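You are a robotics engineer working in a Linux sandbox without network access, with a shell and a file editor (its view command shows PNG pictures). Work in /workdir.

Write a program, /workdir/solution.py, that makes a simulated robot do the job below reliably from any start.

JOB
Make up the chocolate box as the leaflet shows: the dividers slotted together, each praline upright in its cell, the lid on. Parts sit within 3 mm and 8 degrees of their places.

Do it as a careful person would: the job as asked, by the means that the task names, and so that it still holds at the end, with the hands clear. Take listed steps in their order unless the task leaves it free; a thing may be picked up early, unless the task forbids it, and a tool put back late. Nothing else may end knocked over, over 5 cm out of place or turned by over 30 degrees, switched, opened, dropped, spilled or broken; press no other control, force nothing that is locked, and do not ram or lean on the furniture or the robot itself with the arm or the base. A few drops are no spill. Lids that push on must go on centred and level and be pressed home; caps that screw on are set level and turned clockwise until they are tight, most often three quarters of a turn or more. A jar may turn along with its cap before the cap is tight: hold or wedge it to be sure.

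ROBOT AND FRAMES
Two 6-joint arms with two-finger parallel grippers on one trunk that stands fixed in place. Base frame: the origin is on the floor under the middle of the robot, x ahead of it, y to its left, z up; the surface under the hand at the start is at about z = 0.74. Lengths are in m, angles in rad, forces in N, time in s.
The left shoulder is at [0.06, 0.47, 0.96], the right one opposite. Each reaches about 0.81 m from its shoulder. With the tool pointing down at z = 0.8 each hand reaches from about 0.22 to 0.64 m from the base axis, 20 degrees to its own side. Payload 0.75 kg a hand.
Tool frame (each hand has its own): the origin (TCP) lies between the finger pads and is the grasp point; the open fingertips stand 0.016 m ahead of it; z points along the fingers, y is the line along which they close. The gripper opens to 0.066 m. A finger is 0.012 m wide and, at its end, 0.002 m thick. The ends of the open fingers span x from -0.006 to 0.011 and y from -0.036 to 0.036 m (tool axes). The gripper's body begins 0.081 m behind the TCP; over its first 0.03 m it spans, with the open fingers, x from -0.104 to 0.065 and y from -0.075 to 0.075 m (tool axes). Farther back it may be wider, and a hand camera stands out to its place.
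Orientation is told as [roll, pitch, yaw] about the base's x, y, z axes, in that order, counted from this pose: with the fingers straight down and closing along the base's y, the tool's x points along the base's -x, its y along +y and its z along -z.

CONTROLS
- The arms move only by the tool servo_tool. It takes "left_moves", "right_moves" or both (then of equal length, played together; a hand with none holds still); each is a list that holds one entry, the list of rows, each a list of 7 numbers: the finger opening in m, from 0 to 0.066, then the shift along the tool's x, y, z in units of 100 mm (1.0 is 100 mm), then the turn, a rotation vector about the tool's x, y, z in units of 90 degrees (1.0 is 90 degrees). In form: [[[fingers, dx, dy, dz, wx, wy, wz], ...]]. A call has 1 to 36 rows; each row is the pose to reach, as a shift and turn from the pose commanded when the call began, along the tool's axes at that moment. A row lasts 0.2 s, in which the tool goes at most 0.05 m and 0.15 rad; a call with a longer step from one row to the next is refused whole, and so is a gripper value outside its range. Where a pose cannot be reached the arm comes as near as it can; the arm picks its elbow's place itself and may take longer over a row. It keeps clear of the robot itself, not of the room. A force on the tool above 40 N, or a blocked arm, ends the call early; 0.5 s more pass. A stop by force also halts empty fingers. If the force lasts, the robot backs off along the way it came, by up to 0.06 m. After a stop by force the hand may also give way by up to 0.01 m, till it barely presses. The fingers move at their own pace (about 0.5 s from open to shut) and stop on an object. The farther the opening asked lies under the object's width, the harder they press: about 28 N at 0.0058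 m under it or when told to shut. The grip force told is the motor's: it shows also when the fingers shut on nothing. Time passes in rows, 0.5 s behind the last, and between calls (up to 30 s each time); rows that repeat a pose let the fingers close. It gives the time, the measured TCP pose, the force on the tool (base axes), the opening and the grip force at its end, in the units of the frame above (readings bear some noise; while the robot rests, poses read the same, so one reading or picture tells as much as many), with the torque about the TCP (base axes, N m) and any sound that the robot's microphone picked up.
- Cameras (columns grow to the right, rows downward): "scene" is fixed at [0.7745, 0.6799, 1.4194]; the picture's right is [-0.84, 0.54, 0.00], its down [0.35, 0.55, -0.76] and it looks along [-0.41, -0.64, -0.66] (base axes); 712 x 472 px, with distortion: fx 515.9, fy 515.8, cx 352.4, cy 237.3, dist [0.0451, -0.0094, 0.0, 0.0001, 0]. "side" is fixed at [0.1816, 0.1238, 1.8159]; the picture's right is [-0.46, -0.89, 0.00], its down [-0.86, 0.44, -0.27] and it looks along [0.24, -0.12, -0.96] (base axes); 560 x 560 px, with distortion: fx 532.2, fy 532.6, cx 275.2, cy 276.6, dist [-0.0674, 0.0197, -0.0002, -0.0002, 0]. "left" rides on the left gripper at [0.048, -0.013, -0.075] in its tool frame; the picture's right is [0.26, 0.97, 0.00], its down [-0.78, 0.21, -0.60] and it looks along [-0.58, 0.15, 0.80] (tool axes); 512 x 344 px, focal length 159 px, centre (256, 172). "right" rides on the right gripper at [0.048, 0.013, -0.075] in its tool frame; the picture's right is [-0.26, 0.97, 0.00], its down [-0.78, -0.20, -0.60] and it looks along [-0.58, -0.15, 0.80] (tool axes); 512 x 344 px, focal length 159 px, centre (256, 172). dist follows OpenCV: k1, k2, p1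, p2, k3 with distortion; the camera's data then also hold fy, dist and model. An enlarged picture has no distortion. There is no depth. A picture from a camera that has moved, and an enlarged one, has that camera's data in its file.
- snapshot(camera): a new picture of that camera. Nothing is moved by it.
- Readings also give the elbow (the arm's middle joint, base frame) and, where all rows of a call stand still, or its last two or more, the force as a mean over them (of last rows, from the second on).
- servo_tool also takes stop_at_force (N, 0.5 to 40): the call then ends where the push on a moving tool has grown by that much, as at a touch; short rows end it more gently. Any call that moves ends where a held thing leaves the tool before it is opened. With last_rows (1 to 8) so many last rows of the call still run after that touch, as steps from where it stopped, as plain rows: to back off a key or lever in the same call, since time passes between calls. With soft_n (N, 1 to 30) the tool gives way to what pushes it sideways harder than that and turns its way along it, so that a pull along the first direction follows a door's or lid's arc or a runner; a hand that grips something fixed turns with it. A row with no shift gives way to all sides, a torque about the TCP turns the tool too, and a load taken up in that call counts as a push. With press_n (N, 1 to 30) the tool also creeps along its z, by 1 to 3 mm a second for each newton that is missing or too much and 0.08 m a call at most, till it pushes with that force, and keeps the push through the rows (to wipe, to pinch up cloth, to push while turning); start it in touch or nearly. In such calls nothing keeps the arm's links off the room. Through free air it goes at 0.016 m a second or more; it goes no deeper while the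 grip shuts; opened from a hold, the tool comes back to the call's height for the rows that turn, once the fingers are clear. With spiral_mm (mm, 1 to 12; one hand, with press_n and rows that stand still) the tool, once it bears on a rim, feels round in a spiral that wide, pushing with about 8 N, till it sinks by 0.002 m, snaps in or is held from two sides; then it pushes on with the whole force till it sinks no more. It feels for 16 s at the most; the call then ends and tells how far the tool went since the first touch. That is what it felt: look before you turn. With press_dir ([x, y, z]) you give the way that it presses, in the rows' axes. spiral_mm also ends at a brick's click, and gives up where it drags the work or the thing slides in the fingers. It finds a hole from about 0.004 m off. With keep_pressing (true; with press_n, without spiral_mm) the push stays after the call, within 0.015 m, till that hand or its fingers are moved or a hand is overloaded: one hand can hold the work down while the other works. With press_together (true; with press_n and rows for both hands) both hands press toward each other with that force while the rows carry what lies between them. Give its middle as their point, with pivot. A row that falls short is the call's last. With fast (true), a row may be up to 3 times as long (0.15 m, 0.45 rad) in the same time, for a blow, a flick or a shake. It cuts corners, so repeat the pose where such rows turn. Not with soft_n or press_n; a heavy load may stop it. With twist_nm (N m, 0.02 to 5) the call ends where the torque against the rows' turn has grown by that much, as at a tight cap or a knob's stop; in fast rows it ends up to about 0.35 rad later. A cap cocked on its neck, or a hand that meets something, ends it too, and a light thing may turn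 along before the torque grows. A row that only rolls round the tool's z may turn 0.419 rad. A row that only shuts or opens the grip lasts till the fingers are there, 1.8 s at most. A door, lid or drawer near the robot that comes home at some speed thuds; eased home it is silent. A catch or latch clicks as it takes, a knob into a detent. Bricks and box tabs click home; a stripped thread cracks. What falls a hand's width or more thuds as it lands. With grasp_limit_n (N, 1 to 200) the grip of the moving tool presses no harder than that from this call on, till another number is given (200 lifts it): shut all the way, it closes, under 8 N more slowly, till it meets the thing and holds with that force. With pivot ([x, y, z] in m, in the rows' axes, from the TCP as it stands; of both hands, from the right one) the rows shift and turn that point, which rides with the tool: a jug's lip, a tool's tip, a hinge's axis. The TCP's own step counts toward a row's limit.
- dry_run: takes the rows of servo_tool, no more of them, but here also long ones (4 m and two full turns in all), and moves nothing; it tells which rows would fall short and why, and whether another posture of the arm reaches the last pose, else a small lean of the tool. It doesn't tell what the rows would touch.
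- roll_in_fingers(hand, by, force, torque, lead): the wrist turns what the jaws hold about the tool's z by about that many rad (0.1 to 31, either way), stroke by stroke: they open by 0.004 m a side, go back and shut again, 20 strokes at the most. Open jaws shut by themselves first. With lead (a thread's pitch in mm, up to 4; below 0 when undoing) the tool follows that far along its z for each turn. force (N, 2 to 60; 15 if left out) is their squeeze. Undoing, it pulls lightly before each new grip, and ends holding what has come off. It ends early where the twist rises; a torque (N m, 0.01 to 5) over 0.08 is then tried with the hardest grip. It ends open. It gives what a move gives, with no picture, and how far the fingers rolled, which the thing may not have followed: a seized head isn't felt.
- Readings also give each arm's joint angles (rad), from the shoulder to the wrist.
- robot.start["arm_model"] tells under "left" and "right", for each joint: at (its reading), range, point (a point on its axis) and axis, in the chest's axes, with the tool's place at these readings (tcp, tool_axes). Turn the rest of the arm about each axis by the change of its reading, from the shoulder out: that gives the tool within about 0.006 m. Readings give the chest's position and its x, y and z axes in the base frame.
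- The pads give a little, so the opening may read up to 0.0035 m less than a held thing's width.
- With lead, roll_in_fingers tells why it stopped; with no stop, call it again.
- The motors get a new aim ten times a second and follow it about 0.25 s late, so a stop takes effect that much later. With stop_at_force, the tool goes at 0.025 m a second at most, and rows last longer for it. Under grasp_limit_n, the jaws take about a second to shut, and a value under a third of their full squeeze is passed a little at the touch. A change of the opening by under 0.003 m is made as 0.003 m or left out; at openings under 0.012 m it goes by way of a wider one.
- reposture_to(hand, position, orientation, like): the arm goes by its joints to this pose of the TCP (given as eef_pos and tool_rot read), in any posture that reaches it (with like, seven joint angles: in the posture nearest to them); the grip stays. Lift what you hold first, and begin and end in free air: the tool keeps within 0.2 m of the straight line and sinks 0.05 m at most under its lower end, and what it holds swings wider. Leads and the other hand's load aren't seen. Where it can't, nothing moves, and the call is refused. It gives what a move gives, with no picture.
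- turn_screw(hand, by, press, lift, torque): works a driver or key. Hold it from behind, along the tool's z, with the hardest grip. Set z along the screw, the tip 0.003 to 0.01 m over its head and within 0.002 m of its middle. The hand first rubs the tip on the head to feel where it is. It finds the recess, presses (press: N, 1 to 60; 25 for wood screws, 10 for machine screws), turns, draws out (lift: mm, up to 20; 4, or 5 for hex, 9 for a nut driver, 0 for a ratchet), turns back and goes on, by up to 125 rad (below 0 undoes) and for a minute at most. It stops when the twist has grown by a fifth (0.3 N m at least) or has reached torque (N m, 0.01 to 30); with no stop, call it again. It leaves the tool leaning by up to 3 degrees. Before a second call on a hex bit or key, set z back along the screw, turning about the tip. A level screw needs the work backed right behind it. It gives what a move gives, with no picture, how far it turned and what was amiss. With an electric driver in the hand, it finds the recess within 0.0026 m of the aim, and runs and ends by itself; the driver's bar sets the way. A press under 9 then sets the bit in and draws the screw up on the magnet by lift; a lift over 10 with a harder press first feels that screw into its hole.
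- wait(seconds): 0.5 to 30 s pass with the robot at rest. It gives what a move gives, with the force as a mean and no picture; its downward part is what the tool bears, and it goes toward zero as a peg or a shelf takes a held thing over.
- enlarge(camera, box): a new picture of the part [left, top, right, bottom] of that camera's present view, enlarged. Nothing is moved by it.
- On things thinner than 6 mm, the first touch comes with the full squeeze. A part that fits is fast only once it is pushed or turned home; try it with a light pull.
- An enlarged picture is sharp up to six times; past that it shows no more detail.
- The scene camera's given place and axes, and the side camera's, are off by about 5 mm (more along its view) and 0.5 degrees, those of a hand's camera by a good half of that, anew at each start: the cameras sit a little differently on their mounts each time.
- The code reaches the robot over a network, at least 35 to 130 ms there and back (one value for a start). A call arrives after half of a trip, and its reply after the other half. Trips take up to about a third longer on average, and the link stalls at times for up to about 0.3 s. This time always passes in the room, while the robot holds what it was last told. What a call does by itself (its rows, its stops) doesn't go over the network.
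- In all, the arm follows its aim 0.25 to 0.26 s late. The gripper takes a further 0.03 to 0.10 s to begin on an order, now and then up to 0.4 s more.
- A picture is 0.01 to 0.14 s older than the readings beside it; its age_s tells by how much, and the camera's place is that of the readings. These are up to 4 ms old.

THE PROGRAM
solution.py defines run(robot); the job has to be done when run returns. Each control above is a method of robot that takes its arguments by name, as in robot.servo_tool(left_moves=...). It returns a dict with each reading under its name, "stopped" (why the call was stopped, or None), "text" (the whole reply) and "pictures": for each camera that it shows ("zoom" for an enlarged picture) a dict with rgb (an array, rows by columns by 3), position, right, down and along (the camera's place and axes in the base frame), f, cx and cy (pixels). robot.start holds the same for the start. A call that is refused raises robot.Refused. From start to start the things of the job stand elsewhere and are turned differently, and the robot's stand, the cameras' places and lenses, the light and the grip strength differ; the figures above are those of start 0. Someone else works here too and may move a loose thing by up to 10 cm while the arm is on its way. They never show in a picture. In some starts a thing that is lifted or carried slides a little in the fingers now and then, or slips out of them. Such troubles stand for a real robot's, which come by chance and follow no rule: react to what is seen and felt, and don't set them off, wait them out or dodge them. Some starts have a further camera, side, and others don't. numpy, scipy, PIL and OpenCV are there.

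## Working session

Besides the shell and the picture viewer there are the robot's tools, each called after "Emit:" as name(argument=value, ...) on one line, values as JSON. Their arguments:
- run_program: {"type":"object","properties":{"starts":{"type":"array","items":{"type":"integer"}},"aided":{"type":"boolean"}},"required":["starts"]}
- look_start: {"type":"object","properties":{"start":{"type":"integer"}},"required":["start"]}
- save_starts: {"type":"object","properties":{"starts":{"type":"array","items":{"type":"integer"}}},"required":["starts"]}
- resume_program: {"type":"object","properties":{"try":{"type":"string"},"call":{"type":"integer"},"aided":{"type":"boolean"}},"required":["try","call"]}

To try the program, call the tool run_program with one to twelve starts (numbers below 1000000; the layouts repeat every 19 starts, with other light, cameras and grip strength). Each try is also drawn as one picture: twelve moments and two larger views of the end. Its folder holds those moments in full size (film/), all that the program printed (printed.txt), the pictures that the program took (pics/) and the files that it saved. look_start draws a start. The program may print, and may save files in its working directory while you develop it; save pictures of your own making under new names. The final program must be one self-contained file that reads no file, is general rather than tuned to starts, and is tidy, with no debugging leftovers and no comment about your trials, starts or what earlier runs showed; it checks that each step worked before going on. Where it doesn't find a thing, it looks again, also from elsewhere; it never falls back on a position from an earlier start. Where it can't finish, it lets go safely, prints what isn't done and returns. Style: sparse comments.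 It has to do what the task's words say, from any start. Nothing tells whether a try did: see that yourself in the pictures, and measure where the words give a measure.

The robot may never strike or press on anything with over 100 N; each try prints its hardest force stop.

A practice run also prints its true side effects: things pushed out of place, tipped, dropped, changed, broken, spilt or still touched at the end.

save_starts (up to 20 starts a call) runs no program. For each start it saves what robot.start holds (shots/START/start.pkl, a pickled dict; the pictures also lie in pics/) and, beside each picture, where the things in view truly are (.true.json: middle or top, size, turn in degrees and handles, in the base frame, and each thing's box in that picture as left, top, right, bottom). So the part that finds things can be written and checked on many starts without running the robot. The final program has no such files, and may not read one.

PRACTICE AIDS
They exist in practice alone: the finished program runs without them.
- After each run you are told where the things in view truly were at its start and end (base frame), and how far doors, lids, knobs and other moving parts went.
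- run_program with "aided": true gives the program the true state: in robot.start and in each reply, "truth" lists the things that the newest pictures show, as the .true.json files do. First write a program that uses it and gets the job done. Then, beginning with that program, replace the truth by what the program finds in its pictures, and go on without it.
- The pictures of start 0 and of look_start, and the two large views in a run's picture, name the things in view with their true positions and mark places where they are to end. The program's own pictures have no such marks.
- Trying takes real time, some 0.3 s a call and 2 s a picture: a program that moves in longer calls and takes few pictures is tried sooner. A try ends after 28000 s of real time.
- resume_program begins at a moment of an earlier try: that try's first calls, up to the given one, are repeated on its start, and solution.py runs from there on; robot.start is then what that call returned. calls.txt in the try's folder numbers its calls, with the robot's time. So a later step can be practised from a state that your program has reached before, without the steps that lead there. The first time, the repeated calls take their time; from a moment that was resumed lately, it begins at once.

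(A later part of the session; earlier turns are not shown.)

```bash
cd /workdir; cat src/10_geom.py src/40_arm.py
```

```text
"""Makes up the chocolate box: dividers, pralines, lid."""
import re
from contextlib import suppress
from copy import copy
from functools import cache, partial
from itertools import combinations

import cv2
import numpy as np
from scipy.optimize import least_squares
from scipy.spatial import ConvexHull
from scipy.spatial.transform import Rotation

MM = 1e-3
DEG = np.pi / 180
UP = np.array([0.0, 0.0, 1.0])


class Trouble(Exception):
    """A step did not work out."""


class Stopped(Trouble):
    """A move ended early; the hand has backed off."""


# ---------------------------------------------------------------- geometry

def turn(vector):
    return cv2.Rodrigues(np.array(vector, float))[0]


def turn_of(R):
    return Rotation.from_matrix(R).as_rotvec()


def about_z(angle):
    return turn([0, 0, angle])


def wrap(angle, period=2 * np.pi):
    return (angle + period / 2) % period - period / 2


def norm(v):
    return float(np.linalg.norm(v))


def heading(v):
    return float(np.arctan2(v[1], v[0]))


def pointing_down(yaw, lean=0.0):
    """Tool axes that face along yaw, with the fingers leaning forward by lean."""
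    return about_z(yaw) @ turn([0, -lean, 0]) @ np.diag([-1.0, 1.0, -1.0])


class Pose:
    def __init__(self, p=(0, 0, 0), R=np.eye(3)):
        self.p, self.R = np.array(p, float), np.array(R, float)

    def __matmul__(self, other):
        if isinstance(other, Pose):
            return Pose(self.p + self.R @ other.p, self.R @ other.R)
        return np.asarray(other, float) @ self.R.T + self.p

    def __add__(self, shift):
        return Pose(self.p + shift, self.R)

    @property
    def inv(self):
        return Pose(-self.R.T @ self.p, self.R.T)

    @property
    def yaw(self):
        return heading(self.R[:, 0])

    @property
    def tilt(self):
        return float(np.arccos(np.clip(self.R[2, 2], -1, 1)))

    @property
    def vector(self):
        return np.r_[self.p, turn_of(self.R)]


def moved(vector):
    return Pose(vector[:3], turn(vector[3:]))


def flat(x, y, z, yaw):
    return Pose([x, y, z], about_z(yaw))


# ---------------------------------------------------------------- arms

JOINTS = [0, 1, 3, 4, 5, 6]
WIDE = 0.066
WRIST = np.array([0, 0, -0.2])
BASE_FRONT, BASE_TOP, POST, TRUNK = 0.19, 0.855, 0.13, 0.14


class Chain:
    """Kinematics of one arm."""

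    def __init__(self, start, side):
        model = start["arm_model"][side]
        chest = Pose(start["chest position"], Rotation.from_matrix(np.array(start["chest axes"]).T).as_matrix())
        self.rest, self.limits = np.array(model["at"])[JOINTS], np.array(model["range"])[JOINTS]
        self.points = chest @ np.array(model["point"])[JOINTS]
        axes = np.array(model["axis"])[JOINTS] @ chest.R.T
        self.axes = axes / np.linalg.norm(axes, axis=1, keepdims=True)
        self.tool = chest @ Pose(model["tcp"], Rotation.from_matrix(np.array(model["tool_axes"]).T).as_matrix())
        self.shoulder = self.points[1]

    def frames(self, q):
        frames = [Pose()]
        for axis, point, angle in zip(self.axes, self.points, q - self.rest):
            R = turn(axis * angle)
            frames.append(frames[-1] @ Pose(point - R @ point, R))
        return frames

    def pose(self, q):
        return self.frames(q)[-1] @ self.tool

    def joints(self, goal, seed=None):
        if seed is None:
            swing, way = heading(goal @ WRIST - self.shoulder), self.axes[0, 2]
            q = np.array([way * swing, 0.5, 1.3, 0, 1.3, wrap(way * (swing + np.pi / 2 - heading(goal.R[:, 1])))])
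        else:
            q = np.array(seed)
        for _ in range(40):
            frames = self.frames(q)
            pose = frames[-1] @ self.tool
            miss = np.r_[goal.p - pose.p, turn_of(goal.R @ pose.R.T)]
            if np.abs(miss).max() < 1e-6:
                if seed is None:
                    q[5] = wrap(q[5])
                return q
            axes = np.array([f.R @ axis for f, axis in zip(frames, self.axes)])
            points = np.array([f @ point for f, point in zip(frames, self.points)])
            slopes = np.c_[np.cross(axes, pose.p - points), axes].T
            change = np.linalg.solve(slopes.T @ slopes + 1e-6 * np.eye(6), slopes.T @ miss)
            q += change * min(1, 0.4 / np.abs(change).max())
        return None


class Arm:
    """Moves by true poses: offsets hold the calibration; the aim leads each joint by its sag and friction."""

    def __init__(self, robot, side):
        self.robot, self.side, self.chain = robot, side, Chain(robot.start, side)
        self.outward = np.sign(self.chain.shoulder[1])
        self.offsets, self.way, self.learned = np.zeros(6), np.zeros(6), np.zeros((2, 6))
        self.opening = WIDE
        self.read(robot.start)
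        self.lens = View(robot.start["pictures"][side])
        self.given_mount = self.mount = self.chain.pose(self.q).inv @ self.lens.pose
        self.anchor()

    def read(self, reply):
        R = Rotation.from_euler("xyz", reply[self.side + "_tool_rot"]).as_matrix() @ pointing_down(0)
        self.q = np.array(reply[self.side + "_joint angles"])[JOINTS]
        exact = self.chain.joints(Pose(reply[self.side + "_eef_pos"], R), self.q)
        self.q = self.q if exact is None else exact
        self.gap = reply[self.side + "_finger_gap"]
        self.force = np.array(reply[self.side + "_wrist_force"])
        self.reply = reply

    @property
    def pose(self):
        return self.chain.pose(self.q + self.offsets)

    @property
    def camera(self):
        return self.pose @ self.mount

    def lead(self, q, way):
        out = norm((self.chain.pose(q) @ WRIST - self.chain.shoulder)[:2]) - 0.4
        sag = np.array([0, -0.8 - 3.3 * out, -0.48, 0, 0, 0])
        friction = np.array([0.1, 0.75 + 1.5 * out, 0.32, 0.2, 0.27, 0.22])
        return (sag + way * friction) * DEG + ((1 - way) * self.learned[0] + (1 + way) * self.learned[1]) / 2

    def bearing(self, point):
        return heading(point - self.chain.shoulder)

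    def stretch(self, pose):
        return norm(pose @ WRIST - self.chain.shoulder)

    def can(self, pose, most=0.58):
        """Whether the pose is within easy reach, clear of the robot's body and of the wrist's singular posture."""
        hand = pose @ HAND_POINTS
        at_body = (np.hypot(*(hand - self.chain.shoulder).T[:2]) < POST) | (np.hypot(*hand.T[:2]) < TRUNK)
        if self.stretch(pose) > most or (at_body | (hand[:, 0] < BASE_FRONT) & (hand[:, 2] < BASE_TOP)).any():
            return False
        q = self.chain.joints(pose)
        spare = np.array([0.12, 0.04, 0.12, 0.12, 0.12, 0.12])
        return q is not None and q[4] > 0.15 and bool((((q - self.offsets)[:, None] - self.chain.limits) * [1, -1] > spare[:, None]).all())

    def hulls(self):
        pose, frames = self.pose, self.chain.frames(self.q + self.offsets)
        cube = np.array(cuboid(*[(-0.045, 0.045)] * 3))
        forearm = np.vstack([frames[3] @ self.chain.points[2] + cube, pose @ WRIST + cube])
        return [pose @ hull for hull in finger_hulls(self.gap) + HAND_HULLS] + [forearm]

    def play(self, aims, **options):
        """Plays joint aims as rows; tells whether they ran to their end."""
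        for first in range(0, len(aims), 36):
            origin, rows = self.chain.pose(self.aim).inv, []
            for self.aim in aims[first:first + 36]:
                step = (origin @ self.chain.pose(self.aim)).vector
                rows.append([float(v) for v in (self.opening, *step[:3] * 10, *step[3:] * 2 / np.pi)])
            self.read(self.robot.servo_tool(**{self.side + "_moves": [rows]}, **options))
            shortfall = max(map(float, re.findall(r"short by ([\d.]+) m", self.reply["text"])), default=0)
            if 'out of reach' in self.reply['text']: log('SHORTFALL',[l for l in self.reply['text'].splitlines() if 'reach' in l])  #DBG
            if self.reply["stopped"] or shortfall > 2.5 * MM:
                log('STOP',self.side,self.reply["stopped"],self.force,self.reply['t'],self.pose)  #DBG
                return False
        return True

    def send(self, aims, **options):
        if not self.play(aims, **options):
            reason = self.reply["stopped"] or "out of reach"
            self.back_off()
            raise Stopped(f"the {self.side} arm was stopped: {reason}")

    def anchor(self):
        """Rows count from a command that cannot be read; this sets it outright."""
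        self.aim = self.q + self.lead(self.q, self.way)
        pose = self.chain.pose(self.aim)
        angles = Rotation.from_matrix(pose.R @ pointing_down(0)).as_euler("xyz")
        before=self.q  #DBG
        with suppress(self.robot.Refused):
            self.read(self.robot.reposture_to(hand=self.side, position=pose.p.tolist(), orientation=angles.tolist(),
                                              like=list(self.reply[self.side + "_joint angles"])))
        log('anchor',self.side,((self.q-before)/DEG).round(1),(self.learned/DEG).round(1).tolist(),self.reply['stopped'])  #DBG

    def back_off(self):
        start = self.aim = self.q
        end = self.chain.joints(self.chain.pose(start) + UP * 0.04, start)
        self.play([start + (end - start) * k / 6 for k in range(1, 7)] if end is not None else [start])
        self.way = np.sign(self.q - start) * (np.abs(self.q - start) > 0.3 * DEG)
        self.anchor()

    def learn(self, before):
        lag = self.aim - self.q - self.lead(self.q, self.way)
        for row, way in zip(self.learned, (-1, 1)):
            row += 0.3 * np.clip(lag, -0.6 * DEG, 0.6 * DEG) * (self.way == way) * ((self.q - before) * way > 0.25 * DEG)

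    def follow(self, path, **options):
        """Leads the joints along these true angles."""
        aims, aim, at, before = [], self.aim, self.q.copy(), self.q
        for q in path:
            q = q - self.offsets
            go = np.abs(q - at) > 0.1 * DEG
            self.way, at = np.where(go, np.sign(q - at), self.way), np.where(go, q, at)
            last, aim = aim, np.where(go, q + self.lead(q, self.way), aim)
            count = self.rows_between(last, aim, 0.048, 0.145)
            aims += [last + (aim - last) * k / count for k in range(1, count + 1)]
        self.send(aims, **options)
        self.learn(before)

    def rows_between(self, a, b, shift, angle):
        for count in range(1, 200):
            poses = [self.chain.pose(a + (b - a) * k / count) for k in range(count + 1)]
            steps = np.array([(p.inv @ q).vector for p, q in zip(poses, poses[1:])])
            over = max(np.linalg.norm(steps[:, :3], axis=1).max() / shift, np.linalg.norm(steps[:, 3:], axis=1).max() / angle)
            if over <= 1:
                break
        return count

    def line(self, *goals, step=0.02, **options):
        path, q, at = [], self.q + self.offsets, self.pose
        for goal in goals:
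            spin = turn_of(goal.R @ at.R.T)
            count = int(max(norm(goal.p - at.p) / step, norm(spin) / min(0.12, 12 * step))) + 1
            for k in np.arange(1, count + 1) / count:
                q = self.chain.joints(Pose(at.p + (goal.p - at.p) * k, turn(spin * k) @ at.R), q)
                if q is None:
                    raise Trouble("a place is out of reach")
                path.append(q)
            at = goal
        self.follow(path, **options)

    def slopes(self, point):
        """How each joint moves a point of the tool outward, sideways and up, and how it turns the tool about z."""
        frames = self.chain.frames(self.q + self.offsets)
        axes = np.array([f.R @ axis for f, axis in zip(frames, self.chain.axes)])
        pivots = np.array([f @ pivot for f, pivot in zip(frames, self.chain.points)])
        R = about_z(self.bearing(self.pose.p))
        return np.c_[np.cross(axes, self.pose @ point - pivots) @ R, axes[:, 2]].T, R

    def trim(self, goal, point=(0, 0, 0), within=(0.6, 0.6, 1.2), tries=16):
        """Brings a point of the tool within so many mm (outward, sideways, up) of its goal.

        The joints stick and slip by about a millimetre, so it tries repeatedly and with as few as will do."""
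        within, extra = np.r_[np.array(within) * MM, 0.7 * DEG], np.zeros(6)
        trail=[]  #DBG
        for attempt in range(tries + 1):
            slopes, R = self.slopes(point)
            miss = np.r_[(goal @ point - self.pose @ point) @ R, turn_of(goal.R @ self.pose.R.T)[2]]
            trail.append(miss[:3]*1e3)  #DBG
            good = (np.abs(miss) < within * max(1, 2 * attempt / tries)).all()
            if good or attempt == tries or norm(miss[:3]) > 0.02:
                log('     trim',attempt,good,(miss/[MM,MM,MM,DEG]).round(1),np.min(trail,0).round(1),np.max(trail,0).round(1))  #DBG
                return good
            joints = np.array([4 if abs(slopes[0, 4]) > 0.11 else 2, 0, 1, 5])
            change, active = np.zeros(6), np.zeros(4, bool)
            for _ in range(3):
                active |= np.abs(miss - slopes @ change) > 0.9 * within
                change[joints[active]] = np.linalg.lstsq(slopes[active][:, joints[active]], miss[active], rcond=0.02)[0]
            change *= min(1, 1.5 * DEG / np.abs(change).max())
            before, self.way = self.q, np.sign(change)
            extra *= np.sign(extra) == self.way
            self.send([self.q + 0.8 * change + extra + self.lead(self.q, self.way)])
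            self.learn(before)
            stuck = (self.q - before) * self.way < 0.35 * np.abs(change)
            extra = stuck * np.clip(extra + self.way * np.array([0.07, 0.14, 0.1, 0, 0.13, 0.15]) * DEG, -DEG, DEG)

    def swing(self, goal, step=0.035, **options):
        a, b = self.q + self.offsets, self.chain.joints(goal)
        if b is None:
            raise Trouble("a place is out of reach")
        count = self.rows_between(a, b, step, 4 * step)
        self.follow([a + (b - a) * k / count for k in range(1, count + 1)], **options)

    def carry(self, goal):
        """Across at the greater of the two heights."""
        height = max(self.pose.p[2], goal.p[2])
        self.line(self.pose + UP * (height - self.pose.p[2]))
        self.swing(goal + UP * (height - goal.p[2]), step=0.025)
        self.line(goal)

    def grip(self, opening, **options):
        self.opening = opening
        self.send([self.aim], **options)
```

```bash
cd /workdir; cat src/70_table.py src/80_pralines.py
```

```text
# ---------------------------------------------------------------- what stands where; the box

TIP = 16 * MM
PAD = np.array([2.5 * MM, 0, TIP])
RESTING = (0.02, 0.02, 6 * MM, 5 * DEG, 5 * DEG, 0.2)
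LEVEL = (0.02, 0.02, 0.7 * MM, 0.3 * DEG, 0.3 * DEG, 0.2)


def pinch(x, y, z, yaw, lean=0.0):
    """Tool pose with the fingertips at this point."""
    return Pose([x, y, z], pointing_down(yaw, lean)) @ Pose([0, 0, -TIP])


def apart(a, b):
    """Distance and angle between two poses of a thing whose ends are alike."""
    change = (b.inv @ turned_like(a, b)).vector
    return norm(change[:3]), norm(change[3:])


def both_ways(pose):
    return [pose, pose @ flat(0, 0, 0, np.pi)]


class Table(Cell):
    def __init__(self, robot):
        super().__init__(robot)
        self.lid, self.dividers, self.sweets, self.packed = None, {LONG: [], SHORT: []}, [], []
        self.relief = None

    # ------------------------------------------------------------ finding

    def searches(self, arm, near):
        """Sets of pictures of a growing area."""
        views = []
        for side, slant in ((0, 0), (0.6, 0.3), (-0.6, 0.3)):
            if self.visit(arm, self.viewpoint(arm, near, 0.3, side, slant)):
                views.append(self.look(arm))
                yield views
        for each in self.arms:
            self.park(each)
        yield self.survey()

    def close_up(self, arm, shape, guess, stuffs, sigma, reach=(6, 3, 1.5, 1), others=()):
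        view = self.zoom(arm, corners(shape, guess))
        fit = Fit([view], shape, guess, stuffs, sigma, reach, others=others)
        log('close',arm.side,view.n,fit.pose,round(fit.share,2),fit.count); keep(view,[(shape,fit.pose)],[fit])  #DBG
        return fit

    def clear_ground(self, *spared):
        things = [(self.box, 163, 83), (self.lid, 168, 88)]
        things += [(pose, kind.length, 20) for kind, poses in self.dividers.items() for pose in poses]
        clear = (self.front > 0) & (GRID[..., 0] < 0.72) & ~self.leaflet
        for pose, length, width in things:
            if pose is not None and not any(pose is other for other in spared):
                clear &= ~footprint(pose, length + 20, width + 24)
        return clear

    def chart(self, spared=None):
        """Notes how high things stand on the table, but for the praline at spared."""
        heights = np.where(self.mats, BOARD, TABLE) + np.minimum(np.cumsum(self.leaflet, 0) * CELL * 2.2, 0.2)
        heights[~self.clear_ground(self.box) & (self.front > 0) & (GRID[..., 0] < 0.72) & ~self.leaflet] = BOARD + 0.04
        heights[footprint(self.box, 169, 89)] = TABLE + RIM
        for point in self.sweets:
            if spared is None or norm(point - spared) > 0.012:
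                heights[np.linalg.norm(GRID - point[:2], axis=-1) < 0.016] = point[2] + 0.013
        self.relief = heights.astype(np.float32)

    def clearance(self, tool, gap):
        points = tool @ np.vstack([finger_points(gap), HAND_POINTS])
        at = np.clip(np.round((points[:, :2] - GRID[0, 0]) / CELL).astype(int), 0, np.array(GRID.shape[:2]) - 1)
        return (points[:, 2] - self.relief[at[:, 0], at[:, 1]]).min()

    def open_ground(self, arm):
        """Points on level ground with room round them, the handiest first."""
        ground = self.relief
        uneven = (cv2.morphologyEx(ground, cv2.MORPH_GRADIENT, np.ones((3, 3))) > 0) | (ground > BOARD + MM) | (self.front < 0.02)
        room = cv2.distanceTransform((~uneven).astype(np.uint8), cv2.DIST_L2, 3) * CELL
        value = np.minimum(room, 0.07) - 2 * (np.linalg.norm(GRID - arm.chain.shoulder[:2], axis=-1) - 0.43) ** 2
        value -= 0.02 * np.abs(GRID[..., 1] - 0.25 * arm.outward) + (room < 0.02)
        for _ in range(6):
            at = np.unravel_index(value.argmax(), value.shape)
            value[np.linalg.norm(GRID - GRID[at], axis=-1) < 0.05] = -9
            yield np.r_[GRID[at], ground[at]]

    def let_go(self, arm):
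        """Sets down what the hand still holds, and parks it."""
        if arm.opening == 0 and arm.gap > 0.3 * MM:
            self.chart()
            point = next(self.open_ground(arm))
            self.travel(arm, pinch(*point + UP * 0.017, arm.bearing(point)))
            arm.grip(0.04)
        self.rise(arm)
        arm.opening = WIDE
        self.park(arm)

    def box_in(self, views):
        for guess in [self.box] + box_candidates(views, bool(self.packed)):
            fit = Fit(views, BOX, turned_like(guess, self.box), [RED], FREE, (8, 4, 2), 4 * MM, self.contents(guess))
            if fit.share > 0.55 and not (self.lid and norm(fit.pose.p - self.lid.p) < 0.06):
                return level(fit.pose, fit.pose.p[2])
        return None

    def find_box(self, arm):
        for views in self.searches(arm, self.box.p):
            guess = self.box_in(views)
            if guess:
                self.box = guess
                self.visit(arm, self.viewpoint(arm, guess.p + UP * RIM / 2, 0.22))
                fit = self.close_up(arm, BOX, guess, [RED], FREE, others=self.contents(guess))
                if fit.share > 0.6:
                    self.box = fit.pose
                    return
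        raise Trouble("the box is not found")

    def sweets_in(self, views):
        views = [copy(view) for view in views]
        for view in views:
            view.hidden = view.hidden.copy()
            for shape, pose in ((BOX, self.box), (LID, self.lid)):
                if pose and view.depth(corners(shape, pose)).min() > 0:
                    view.paint(view.hidden, corners(shape, pose))
        return praline_candidates(views, self.clear_ground())

    def contents(self, box):
        return [(shape, box @ place) for shape, place in self.packed]

    def lid_in(self, views):
        guesses = [guess + UP * rise for guess in lid_candidates(views) if self.packed or norm(guess.p - self.box.p) > 0.06
                   for rise in ((0,) if norm(guess.p - self.box.p) > 0.1 else (0, 0.012, 0.024))]
        fits = [Fit(views, LID, guess, [RED], RESTING, (8, 5, 3, 2), 4 * MM) for guess in guesses]
        return max((fit for fit in fits if fit.share > 0.35), key=lambda fit: fit.count).pose if any(fit.share > 0.35 for fit in fits) else None

    def find_dividers(self, views, kind):
        self.dividers[kind] = []
        clear = self.clear_ground(self.lid) & (np.linalg.norm(GRID - self.left.chain.shoulder[:2], axis=-1) < 0.66)
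        if self.lid:
            clear &= ~footprint(self.lid, 184, 60)
        guesses = divider_candidates(views, kind.length, clear)[:1 if kind is LONG else 3]
        self.dividers[kind] = [Fit(views, kind, guess, [SHINE], STANDING, (3, 2), 3 * MM).pose for guess in guesses]

    def take_stock(self):
        views = self.survey()
        own = [view for view in views if view.pose.p[1] > -0.05]
        self.front = table_front(views)
        self.mats, self.leaflet = ground_marks(views)
        self.mats &= ~footprint(self.box, 185, 105)
        self.lid = self.lid_in(own)
        self.find_dividers(own, LONG)
        self.find_dividers(own, SHORT)
        self.sweets = self.sweets_in(views)
        log('stock',.16-self.front[0,340],self.lid,list(self.dividers.values()),np.array(self.sweets)[:,:2].round(3).tolist())  #DBG

    # ------------------------------------------------------------ the box

    def standing_things(self):
        taken = ~self.clear_ground(self.box)
        for sweet in self.sweets[:9]:
            taken |= np.linalg.norm(GRID - sweet[:2], axis=-1) < 0.022
        return taken

    def work_spot(self):
        """A place on the bare table where both hands reach all of the box."""
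        taken = (self.standing_things() | self.mats | (self.front < 4 * MM)).astype(np.float32)
        left, right = (arm.chain.shoulder[:2] for arm in self.arms)
        facing = np.arctan2(GRID[..., 1] - left[1], GRID[..., 0] - left[0])

        def score(mean):
            R = about_z(mean.yaw)[:2, :2]
            to_left = np.max([np.linalg.norm(GRID + R @ [x, 0] - left, axis=-1) for x in (-0.04, 0.04)], 0)
            to_right = np.max([np.linalg.norm(GRID + R @ c - right, axis=-1) for c in np.array(cuboid((-0.06, 0.06), (-0.02, 0.02), (0,)))[:, :2]], 0)
            cost = (np.maximum(to_left - 0.53, 0) / 0.03) ** 2 + (np.maximum(to_right - 0.6, 0) / 0.06) ** 2 + (wrap(mean.yaw - facing, np.pi) / 0.8) ** 2
            return 8 - cost - 3000 * mean(taken, border(163, 83, -99, 4)) - 30 * mean(taken, border(163, 83, -99, 14))

        value, spot = matches(score, TABLE, 1, 0, np.arange(0, 180, 7.5) * DEG)[0]
        log('spot',spot,value)  #DBG
        if value < -8:
            raise Trouble("there is no room for the box")
        return spot

    def bring_box(self, arm):
        for _ in range(6):
            try:
                self.find_box(arm)
                distance, angle = apart(self.box, self.spot)
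                if distance < 0.012 and angle < 6 * DEG:
                    return
                self.carry_box(arm, self.spot)
            except Stopped:
                self.let_go(arm)
        raise Trouble("the box could not be brought within reach")

    def carry_box(self, arm, spot):
        walls = [(x, y, 0) for x in range(-50, 51, 20) for y in (-40.25, 40.25)] + cuboid((-80.25, 80.25), (-10, 10), (90,))
        depth, opening = (8 * MM, 0.013) if self.packed else (14 * MM, 0.03)
        options = []
        for x, y, yaw in walls:
            for lean in np.arange(0, 0.65, 0.1):
                for back in (0, 180):
                    grip = pinch(x * MM, y * MM, RIM - depth, (yaw + back) * DEG, lean)
                    for goal in both_ways(spot) + [flat(*spot.p + [0.06, 0, 0], self.box.yaw)]:
                        stretch = max(arm.stretch(self.box @ grip), arm.stretch(goal @ grip))
                        cost = (np.hypot(x, y) / 50) ** 2 + (lean / 0.3) ** 2 + (max(stretch - 0.53, 0) / 0.03) ** 2
                        cost += abs(wrap(goal.yaw - self.box.yaw)) + 50 * (apart(goal, spot)[0] > 0.01)
                        options += [(cost, grip, goal)] if stretch < 0.58 else []
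        options.sort(key=lambda option: option[0])
        for _, grip, goal in options:
            spin = wrap(goal.yaw - self.box.yaw)
            way = [flat(*(self.box.p + (goal.p - self.box.p) * k), self.box.yaw + spin * k) for k in np.linspace(0, 1, 7)]
            if all(arm.can(pose @ grip + UP * 0.03, 0.59) for pose in way):
                break
        else:
            raise Trouble("the box is out of reach")
        taken = self.standing_things()
        lift = UP * (0.04 if any((footprint(pose, 175, 95) & taken).any() for pose in way) else 0.018)
        log('carry',grip,goal,lift)  #DBG
        arm.opening = 0.03
        self.travel(arm, self.box @ grip + UP * 0.03)
        fit = self.close_up(arm, BOX, self.box, [RED], STANDING, others=self.contents(self.box))
        arm.opening = opening
        if fit.share < 0.5:
            return
        arm.line(fit.pose @ grip + UP * 0.018, fit.pose @ grip)
        arm.trim(fit.pose @ grip, within=(1.5, 1.5, 1.5))
        arm.grip(0, grasp_limit_n=200)
        log('wall',arm.gap)  #DBG
        if 0.4 * MM < arm.gap < 4 * MM:
            arm.line(arm.pose + lift, *[pose @ grip + lift for pose in way[1:]])
            arm.line(goal @ grip + UP * MM, step=0.008)
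            self.box = goal
        arm.grip(min(opening, 0.02))
        arm.line(arm.pose + UP * 0.035)
        arm.opening = WIDE

    def station(self):
        """Sets the right hand's camera beside the box."""
        for side in (0, 0.3, -0.3):
            pose = self.viewpoint(self.right, self.box.p + UP * RIM, 0.33, side, 0.45, ahead=0.45)
            self.right.opening = WIDE
            if pose and (norm(pose.p - self.right.pose.p) < 0.03 or self.visit(self.right, pose)):
                return
        raise Trouble("there is no view of the box")

    def track_box(self, view, things=()):
        """Fits the box near where it was last seen."""
        guess, others = level(self.box, TABLE), self.contents(self.box) + list(things)
        fit = Fit([view], BOX, guess, [RED], LEVEL, (8, 4, 2, 1), others=others)
        if fit.share < 0.72:
            nearby = [guess @ Pose(shift) for shift in np.array(cuboid((-9, 9), (-6, 6), (0,))) * MM]
            fit = max(fit, Fit.best([view], BOX, nearby, [RED], LEVEL, (8, 4, 2, 1), others=others), key=lambda each: each.count)
        log('  watch',view.n,fit.pose,round(fit.share,2),fit.count); keep(view,[(BOX,fit.pose)],[fit])  #DBG
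        return fit

    def watch(self, things=()):
        """Both hands' views of the box and of things at it, in the left arm's frame; None if the box is gone."""
        views, poses = [], []
        points = np.vstack([corners(BOX, self.box)] + [corners(*thing) for thing in things])
        for arm in self.arms:
            view = self.zoom(arm, points)
            fit = self.track_box(view, things)
            if fit.share < 0.5:
                return None
            views.append(view)
            poses.append(fit.pose)
        self.box = poses[0]
        views[1].pose = poses[0] @ poses[1].inv @ views[1].pose
        self.mask(views[1], self.right)
        return views

    def recover_box(self):
        """Finds the box with the right hand and sets it back, while the left one waits aside."""
        self.park(self.left)
        self.bring_box(self.right)
        self.station()


# ---------------------------------------------------------------- pralines

FAR_ROW, NEAR_ROW = (RED, GOLD, BLUE, WHITE), (BLUE, WHITE, GOLD, RED)
GENTLE = 4
PACKING_DEPTH, TURNING_DEPTH = -1 * MM, 4 * MM
YAWS = np.arange(0, 360, 7.5) * DEG
UPRIGHT = 14 * DEG


def around(centre, R, depth):
    """Tool pose whose fingertips reach depth past the centre."""
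    return Pose(centre - R @ (PAD - [0, 0, depth]), R)


def cell_clearance(place, points):
    """How far the lowest of these points (box axes) stays above what surrounds a cell; the short dividers turn at a touch."""
    inside = (np.abs(points[:, :2] - place.p[:2]) < np.array([16.5, 18]) * MM).all(1)
    over_wall = (np.abs(points[:, :2]) > np.array([78, 38]) * MM).any(1)
    return (points[:, 2] - np.where(over_wall, RIM, np.where(inside, FLOOR, FLOOR + DIVIDER_HEIGHT))).min()


class PralineWork:
    """The right hand finds the pralines, stands fallen ones up and sets them in their cells."""

    def __init__(self, table):
        self.table, self.arm = table, table.right
        self.loose, self.held, self.errand, self.lost_at, self.delivered = [], None, None, None, False
        self.grips = 0

    # ------------------------------------------------------------ looking

    def examine(self, point):
        table, arm = self.table, self.arm
        table.chart()
        poses = [table.viewpoint(arm, point, 0.17, side, slant) for side, slant in ((0, 0), (0.8, 0.4), (-0.8, 0.4), (0.4, 0.4), (-0.4, 0.4), (0, 0.5))]
        poses = [pose for pose in poses if pose and table.clearance(pose, WIDE) > 0.02]

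        def worth(pair):
            a, b = ((pose @ arm.mount).p - point for pose in pair)
            return min(norm(a / norm(a) - b / norm(b)), 0.6) - 1.5 * (norm(a) + norm(b))

        arm.opening = WIDE
        views = [table.zoom(arm, [point], 0.03) for pose in max(combinations(poses, 2), key=worth, default=poses) if table.visit(arm, pose)]
        if not views:
            log('no view of',point*1e3)  #DBG
            return None
        sweet = Praline(views, point)
        log('examine',[v.n for v in views],(point*1e3).round(),sweet.colour,sweet.pose.p*1e3,round(sweet.pose.tilt/DEG),round(sweet.quality,2),round(sweet.fit.share,2)); [keep(v,[(PRALINE[sweet.colour],sweet.pose)],[sweet.fit]) for v in views]  #DBG
        return sweet if sweet.real and abs(sweet.pose.p[2] - TABLE - 0.014) < 0.012 else None

    def note(self, sweet):
        if sweet and all(norm(sweet.pose.p - other.pose.p) > 0.015 for other in self.loose):
            self.loose.append(sweet)
        self.table.sweets = [each.pose.p for each in self.loose]

    def forget(self, sweet):
        self.loose = [each for each in self.loose if each is not sweet]
        self.note(None)

    def collect(self, points, tried):
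        """Examines these places until all pralines are known; tells whether they are."""
        missing = 8 - sum(shape in PRALINE.values() for shape, _ in self.table.packed)
        for point in points:
            known = [(sweet.pose.p, 0.018) for sweet in self.loose] + [(other, 0.01) for other in tried]
            if len(self.loose) < missing and all(norm((point - other)[:2]) > near for other, near in known):
                tried.append(point)
                self.note(self.examine(point))
        return len(self.loose) >= missing

    def search(self, near=None):
        table, arm, tried = self.table, self.arm, []
        arm.opening, self.lost_at = WIDE, None
        near = arm.chain.shoulder[:2] + [0.38, 0.25] if near is None else near[:2]
        for views in table.searches(arm, np.r_[near, TABLE]):
            table.box = table.box_in(views) or table.box
            if self.collect(table.sweets_in(views), tried):
                return True
        return False

    def take_stock(self):
        if not self.collect(list(self.table.sweets), []):
            self.search()

    # ------------------------------------------------------------ taking

    def holds(self):
        return self.arm.opening == 0 and 0.018 < self.arm.gap < 0.031

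    def close_on(self, pose, tool):
        arm = self.arm
        arm.opening = 0.038
        arm.line(tool + UP * 0.02, tool + UP * 0.012, step=0.008)
        arm.line(tool, step=0.006)
        arm.trim(tool, PAD, (1.2, 1.2, 0.9), 12)
        self.held = Pose(arm.pose.inv @ pose.p * [1, 0, 1], arm.pose.R.T @ pose.R)
        arm.grip(0, grasp_limit_n=GENTLE)
        self.grips += 1
        log('  gripped',round(arm.gap*1e3,1),self.held.p*1e3,arm.reply[arm.side+'_grip_force'])  #DBG
        if not self.holds():
            arm.grip(0.038)
            arm.line(arm.pose + UP * 0.03)

    def take(self, sweet, R, depth, errand):
        """Lifts a praline off the table; errand is what is to be done with it."""
        table, arm, centre = self.table, self.arm, sweet.pose.p
        self.forget(sweet)
        arm.opening, self.lost_at, self.errand = 0.05, centre, errand
        table.travel(arm, around(centre, R, depth) + UP * 0.035)
        view = table.zoom(arm, [centre], 0.028)
        seen = Praline([view], centre, [sweet.colour], [sweet.pose.R[:, 2]], 2 * MM)
        log('take',sweet.colour,view.n,(seen.pose.p-centre)*1e3,round(seen.pose.tilt/DEG),round(seen.quality,2),round(seen.fit.share,2)); keep(view,[(PRALINE[sweet.colour],seen.pose)],[seen.fit])  #DBG
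        if seen.real:
            ray = seen.pose.p - view.pose.p
            centre = seen.pose.p + ray * 0.75 * (centre - seen.pose.p)[2] / ray[2]
            self.close_on(Pose(centre, sweet.pose.R), around(centre, R, depth))
        if self.holds():
            arm.line(arm.pose + UP * 0.012, arm.pose + UP * 0.045, step=0.012)

    def can_work(self, tool):
        return self.table.clearance(tool, 0.04) > 1.5 * MM and self.arm.can(tool, 0.59) and self.arm.can(tool + UP * 0.045, 0.59)

    def awkwardness(self, tool):
        arm = self.arm
        return (max(arm.stretch(tool) - 0.55, 0) / 0.025) ** 2 + 0.3 * wrap(heading(tool.R[:, 1]) - np.pi / 2 - arm.bearing(tool.p)) ** 2

    # ------------------------------------------------------------ standing up

    def stand_up(self, sweet):
        """Takes a praline to a free spot, as near to upright as one turn of the wrist allows."""
        axis, options = sweet.pose.R[:, 2], []
        for yaw in YAWS:
            for lean in np.r_[-40:30:10, 30:56:5] * DEG:
                R = pointing_down(yaw, lean)
                cost = 6 * (R[:, 1] @ axis) ** 2 + self.awkwardness(around(sweet.pose.p, R, TURNING_DEPTH)) + lean ** 2
                for end in np.arange(-40, 46, 5) * DEG:
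                    left = np.arccos(np.clip((pointing_down(yaw, end) @ R.T @ axis)[2], -1, 1))
                    options.append((cost + 8 * left + end ** 2, yaw, lean, end))
        self.table.chart(sweet.pose.p)
        can_take = cache(lambda yaw, lean: self.can_work(around(sweet.pose.p, pointing_down(yaw, lean), TURNING_DEPTH)))
        spot = cache(self.free_spot)
        for _, yaw, lean, end in sorted(options):
            if can_take(yaw, lean) and spot(end):
                log('stand_up',round(sweet.pose.tilt/DEG),(np.array([yaw,lean,end])/DEG).round(),spot(end)[0]*1e3)  #DBG
                return self.take(sweet, pointing_down(yaw, lean), TURNING_DEPTH, partial(self.set_down, sweet.colour, *spot(end)))
        return self.stand_up(self.in_the_way(sweet))

    def in_the_way(self, sweet):
        """The praline that lies where the leaning hand has to be."""
        to_sweet = sweet.pose.p - self.arm.chain.shoulder
        hand = sweet.pose.p - about_z(heading(to_sweet)) @ [0.08, 0, 0]
        nearer = [each for each in self.loose if norm(each.pose.p - self.arm.chain.shoulder) < norm(to_sweet) and norm(each.pose.p - hand) < 0.1]
        if not nearer:
            raise Trouble("a praline is out of reach")
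        return min(nearer, key=lambda each: norm(each.pose.p - hand))

    def free_spot(self, lean):
        """A point on open ground, and tool axes with this lean that reach it."""
        for point in self.table.open_ground(self.arm):
            tools = [around(point + UP * 0.014, pointing_down(yaw, lean), TURNING_DEPTH) for yaw in YAWS[::2]]
            for tool in sorted(tools, key=self.awkwardness)[:12]:
                if self.can_work(tool):
                    return point, tool.R
        return None

    def set_down(self, colour, point, R):
        arm = self.arm
        lower = -corners(PRALINE[colour], Pose(R=R @ self.held.R))[:, 2].min()
        tool = Pose(point + UP * (lower + 2 * MM) - R @ self.held.p, R)
        arm.carry(tool + UP * 0.05)
        arm.line(tool, step=0.008)
        arm.trim(tool, PAD, (9, 9, 1.5), 4)
        arm.grip(0.04)
        arm.line(arm.pose + UP * 0.04)
        sweet = self.examine(point + UP * CUP_HEIGHT)
        if sweet and sweet.pose.tilt < 30 * DEG:
            sweet.pose = Pose(sweet.pose.p)
        self.note(sweet)
        self.lost_at, self.grips = None if sweet else point, 0

    # ------------------------------------------------------------ packing

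    def cells(self):
        """Colours and places in the leaflet's order, as seen from the robot."""
        leftward = 1 if self.table.box.R[1, 0] > 0 else -1
        return [(colour, Pose([leftward * (0.06 - 0.04 * k), leftward * side * 0.02, FLOOR + CUP_HEIGHT]))
                for side, row in ((-1, FAR_ROW), (1, NEAR_ROW)) for k, colour in enumerate(row)]

    def lowering(self, place, tool, gap=0.025):
        """The tool raised till its slightly opened fingers clear the cell, and by how much; leaning, it wanders more."""
        spare = 0.5 * MM + 4 * MM * norm(tool.R[:2, 2])
        rise = max(0, spare - cell_clearance(place, (self.table.box.inv @ tool) @ finger_points(max(gap, 0.025) + 0.0035)))
        return tool + UP * rise, rise

    def plan(self, sweet, place):
        """Cost and tool axes for taking and for setting down, with the same lean."""
        table, options = self.table, []
        table.chart(sweet.pose.p)
        for lean in np.arange(0, 41, 5) * DEG:
            ends = [self.lowering(place, around(table.box @ place.p, pointing_down(yaw, lean), PACKING_DEPTH)) for yaw in table.box.yaw + YAWS[::2]]
            ends = sorted([(self.awkwardness(tool) + fall / (4 * MM), tool) for tool, fall in ends], key=lambda each: each[0])
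            starts = sorted([around(sweet.pose.p, pointing_down(yaw, lean), PACKING_DEPTH) for yaw in YAWS[::2]], key=self.awkwardness)
            end = next((each for each in ends[:8] if self.arm.can(each[1], 0.595) and self.arm.can(each[1] + UP * 0.045, 0.595)), None)
            start = next((tool for tool in starts[:14] if self.can_work(tool)), None)
            if start and end:
                options.append((end[0] + 0.5 * self.awkwardness(start) + 5 * lean ** 2, start.R, end[1].R))
        return min(options, key=lambda option: option[0], default=None)

    def pack(self, colour, place):
        self.delivered, self.grips = False, 0
        for _ in range(40):
            try:
                if self.holds():
                    self.errand()
                elif self.delivered:
                    if self.settle(colour, place):
                        return self.table.packed.append((PRALINE[colour], place))
                elif self.lost_at is not None:
                    self.search(self.lost_at)
                else:
                    self.fetch(colour, place)
            except Stopped:
                self.lost_at = self.arm.pose.p
        raise Trouble("a praline could not be set in its cell")

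    def fetch(self, colour, place):
        fitting = [sweet for sweet in self.loose if sweet.colour == colour and sweet.pose.tilt < UPRIGHT]
        tipped = [sweet for sweet in self.loose if sweet.pose.tilt >= UPRIGHT]
        if not fitting and tipped:
            return self.stand_up(min(tipped, key=lambda each: (each.colour != colour, each.pose.tilt)))
        if not fitting:
            self.loose = []
            if not self.search() and all(sweet.colour != colour for sweet in self.loose):
                raise Trouble("a praline is not found")
            return None
        sweet = min(fitting, key=lambda each: norm(each.pose.p - self.arm.chain.shoulder))
        sweet.pose = Pose(sweet.pose.p)
        plan = self.plan(sweet, place)
        if plan is None or plan[0] > 12 and norm(sweet.pose.p - self.arm.chain.shoulder) > 0.65:
            return self.stand_up(sweet)
        log('PACK',colour,place.p*1e3,round(plan[0],1),[(np.array([heading(R[:,1])-np.pi/2-self.table.box.yaw,np.arccos(-R[2,2])])/DEG).round() for R in plan[1:]])  #DBG
        return self.take(sweet, plan[1], PACKING_DEPTH + min(self.grips, 3) * MM, partial(self.put, colour, place, plan[2]))

    def see_box(self, things=()):
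        table = self.table
        fit = table.track_box(table.zoom(self.arm, corners(BOX, table.box)), things)
        if fit.share > 0.5:
            table.box = fit.pose
        return fit.share > 0.5

    def put(self, colour, place, R):
        table, arm = self.table, self.arm
        arm.carry(Pose(table.box @ place.p + UP * 0.045 - R @ self.held.p, R))
        guess = along_axis(arm.pose @ self.held.p, arm.pose.R @ self.held.R[:, 2])
        if not self.see_box([(PRALINE[colour], guess)]):
            table.chart()
            point = next(table.open_ground(arm))
            self.errand = partial(self.set_down, colour, point, pointing_down(arm.bearing(point), np.arccos(-R[2, 2])))
            self.errand()
            return table.bring_box(arm)
        view = table.zoom(arm, [guess.p], 0.016)
        fit = Fit.best([view], PRALINE[colour], [guess, guess + UP * -0.004], [CUP, colour], (1.5 * MM,) * 3 + (0.06, 0.06, 1e-3), (2.5, 1.5, 1))
        log('  in hand',view.n,round(arm.gap*1e3,1),self.held.p*1e3,arm.pose.inv@fit.pose.p*1e3,round(fit.pose.tilt/DEG),round(fit.share,2)); keep(view,[(PRALINE[colour],fit.pose)],[fit])  #DBG
        if fit.share > 0.4:
            self.held.p = arm.pose.inv @ fit.pose.p * [1, 0, 1]
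        return self.release(place, R)

    def release(self, place, R):
        table, arm = self.table, self.arm
        at = self.held.p - [0.4 * MM, 0, 0]
        tool, fall = self.lowering(place, Pose(table.box @ place.p + UP * 1.5 * MM - R @ at, R), arm.gap)
        self.delivered = True
        for attempt in range(3):
            if attempt:
                arm.line(arm.pose + UP * 0.03, step=0.008)
                arm.anchor()
            goal = tool + UP * (0.5 + attempt) * MM
            arm.line(goal + UP * 0.012, step=0.008)
            arm.trim(goal + UP * 0.012, at, (1, 1, 2), 6)
            arm.line(goal, step=0.004)
            if arm.trim(goal, at, (0.6, 0.6, 1), 12):
                break
        log('  release',round(fall*1e3+1.5,1),(table.box.inv@(arm.pose@at)-place.p)*1e3,arm.force)  #DBG
        arm.grip(arm.gap + 0.0032)
        log('  opened',round(arm.gap*1e3,1),(table.box.inv@(arm.pose@at)-place.p)*1e3)  #DBG
        arm.line(arm.pose + UP * 0.02, step=0.007)
        arm.opening = WIDE
        arm.line(arm.pose + UP * 0.03)

    def locate(self, colour, place):
        """Where the praline stands in its cell, or None."""
        table, arm = self.table, self.arm
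        for side in (None, 0, 0.7, -0.7):
            if side is not None:
                arm.opening = WIDE
                table.visit(arm, table.viewpoint(arm, table.box @ place.p, 0.16, side))
            if not self.see_box():
                table.find_box(arm)
                continue
            view = table.zoom(arm, [table.box @ place.p], 0.02)
            others = [(BOX, table.box)] + [(shape, table.box @ at) for shape, at in table.packed if at is not place]
            fit = Fit([view], PRALINE[colour], table.box @ place, [CUP, colour], (4 * MM, 4 * MM, 0.3 * MM, 0.01, 0.01, 1e-3), (6, 3, 1.5, 1), others=others)
            log('  LANDED',colour,view.n,(table.box.inv@fit.pose.p-place.p)*1e3,round(fit.share,2),fit.count,true_miss(table,colour,place)); keep(view,[(PRALINE[colour],fit.pose)],[fit])  #DBG
            if fit.share > 0.3:
                return fit.pose
        return None

    def settle(self, colour, place):
        """Tells whether the praline stands in its cell."""
        pose = self.locate(colour, place)
        self.delivered, self.lost_at = False, None if pose else self.table.box.p
        return pose is not None
```

```bash
cd /workdir; grep -n -E "STEP|slot|CHECK|STOP|blocked|TOP" runs/026_start47/log.txt | cut -c1-130 | sed -n 1,120p
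```

```text
3:STEP finding the box 0.8
64:STEP finding the parts 87.2
68:STEP bringing the box within reach 105.7
76:STEP the long divider 169.2
99: CHECK 157 <[-0.2  1.4  0. ] [ 0.1 -0.   0.1]> 1.5
110: CHECK 157 <[-0.2 -0.3 -0. ] [-0.3  0.  -0.1]> 0.3
119:  slot [40.49  0.22 13.84] 0.83 479
125:  slot [40.39  0.19 13.82] 0.83 422
133:  slot [40.46 -0.03 13.4 ] 0.8 473
141: CHECK 77 <[-0.7  0.8  0.5] [ 0.1 -0.1  0.5]> 1.2
142:STEP cycle 0 307.9
149:  slot [39.81 -0.56 13.86] 0.82 457
155:  slot [39.87 -0.55 13.81] 0.81 409
163:  slot [39.86 -0.59 13.62] 0.8 467
171: CHECK 77 <[0.4 0.6 5.4] [ 1.6  0.6 -0.5]> 0.6
178:  slot [39.73  1.07 13.75] 0.05 31
186: CHECK 77 <[-0.2  0.7  2.3] [-0.3  2.5  0.1]> 0.8
193:  slot [40.1   0.35 13.67] 0.04 26
201: CHECK 77 <[-0.3 -0.4  2.3] [-0.3  2.9  1.3]> 1.2
208:  slot [40.09 -0.22 13.76] 0.02 13
216: CHECK 77 <[-0.4  0.3  2.3] [-0.3  3.   0.3]> 0.6
223:  slot [39.29  0.18 13.64] 0.04 27
231: CHECK 77 <[-0.3  0.6  2.3] [-0.2  2.8  0.5]> 1.0
238:  slot [39.56  1.04 13.64] 0.03 17
246: CHECK 77 <[-0.2 -0.3  2.3] [-0.3  2.6  1.8]> 1.5
253:  slot [39.56  1.41 13.7 ] 0.05 31
261: CHECK 77 <[-0.1 -1.   2.3] [-0.4  2.4  0.6]> 1.4
268:  slot [39.93  2.28 13.7 ] 0.05 32
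276: CHECK 77 <[-0.7 -0.4  2.3] [-0.4  2.9  1.2]> 1.2
283:  slot [39.99 -0.4  13.71] 0.02 10
291: CHECK 77 <[-0.3 -0.9  2.3] [-0.3  2.9  0.7]> 1.3
298:  slot [40.08  0.33 13.75] 0.02 10
306: CHECK 77 <[-0.4  0.1  2.3] [-0.3  2.9  0.6]> 0.6
313:  slot [40.    0.73 13.69] 0.02 11
321: CHECK 77 <[-0.7 -1.1  2.3] [-0.4  2.9  0.2]> 1.2
328:  slot [39.99  1.05 13.68] 0.02 11
336: CHECK 77 <[-0.2 -2.   2.3] [-0.5  2.6  0.4]> 2.2
343:  slot [39.93  0.99 13.67] 0.02 11
351: CHECK 77 <[-0.4 -1.3  2.3] [-0.2  2.9  1.2]> 2.1
358:  slot [40.04  0.48 13.65] 0.02 13
366: CHECK 77 <[-0.7 -0.2  2.3] [-0.4  3.   1.5]> 1.2
373:  slot [39.96  1.19 13.72] 0.02 10
381: CHECK 77 <[-0.8 -1.   2.3] [-0.3  2.4  0.9]> 1.5
388:  slot [39.96  0.59 13.7 ] 0.03 17
```

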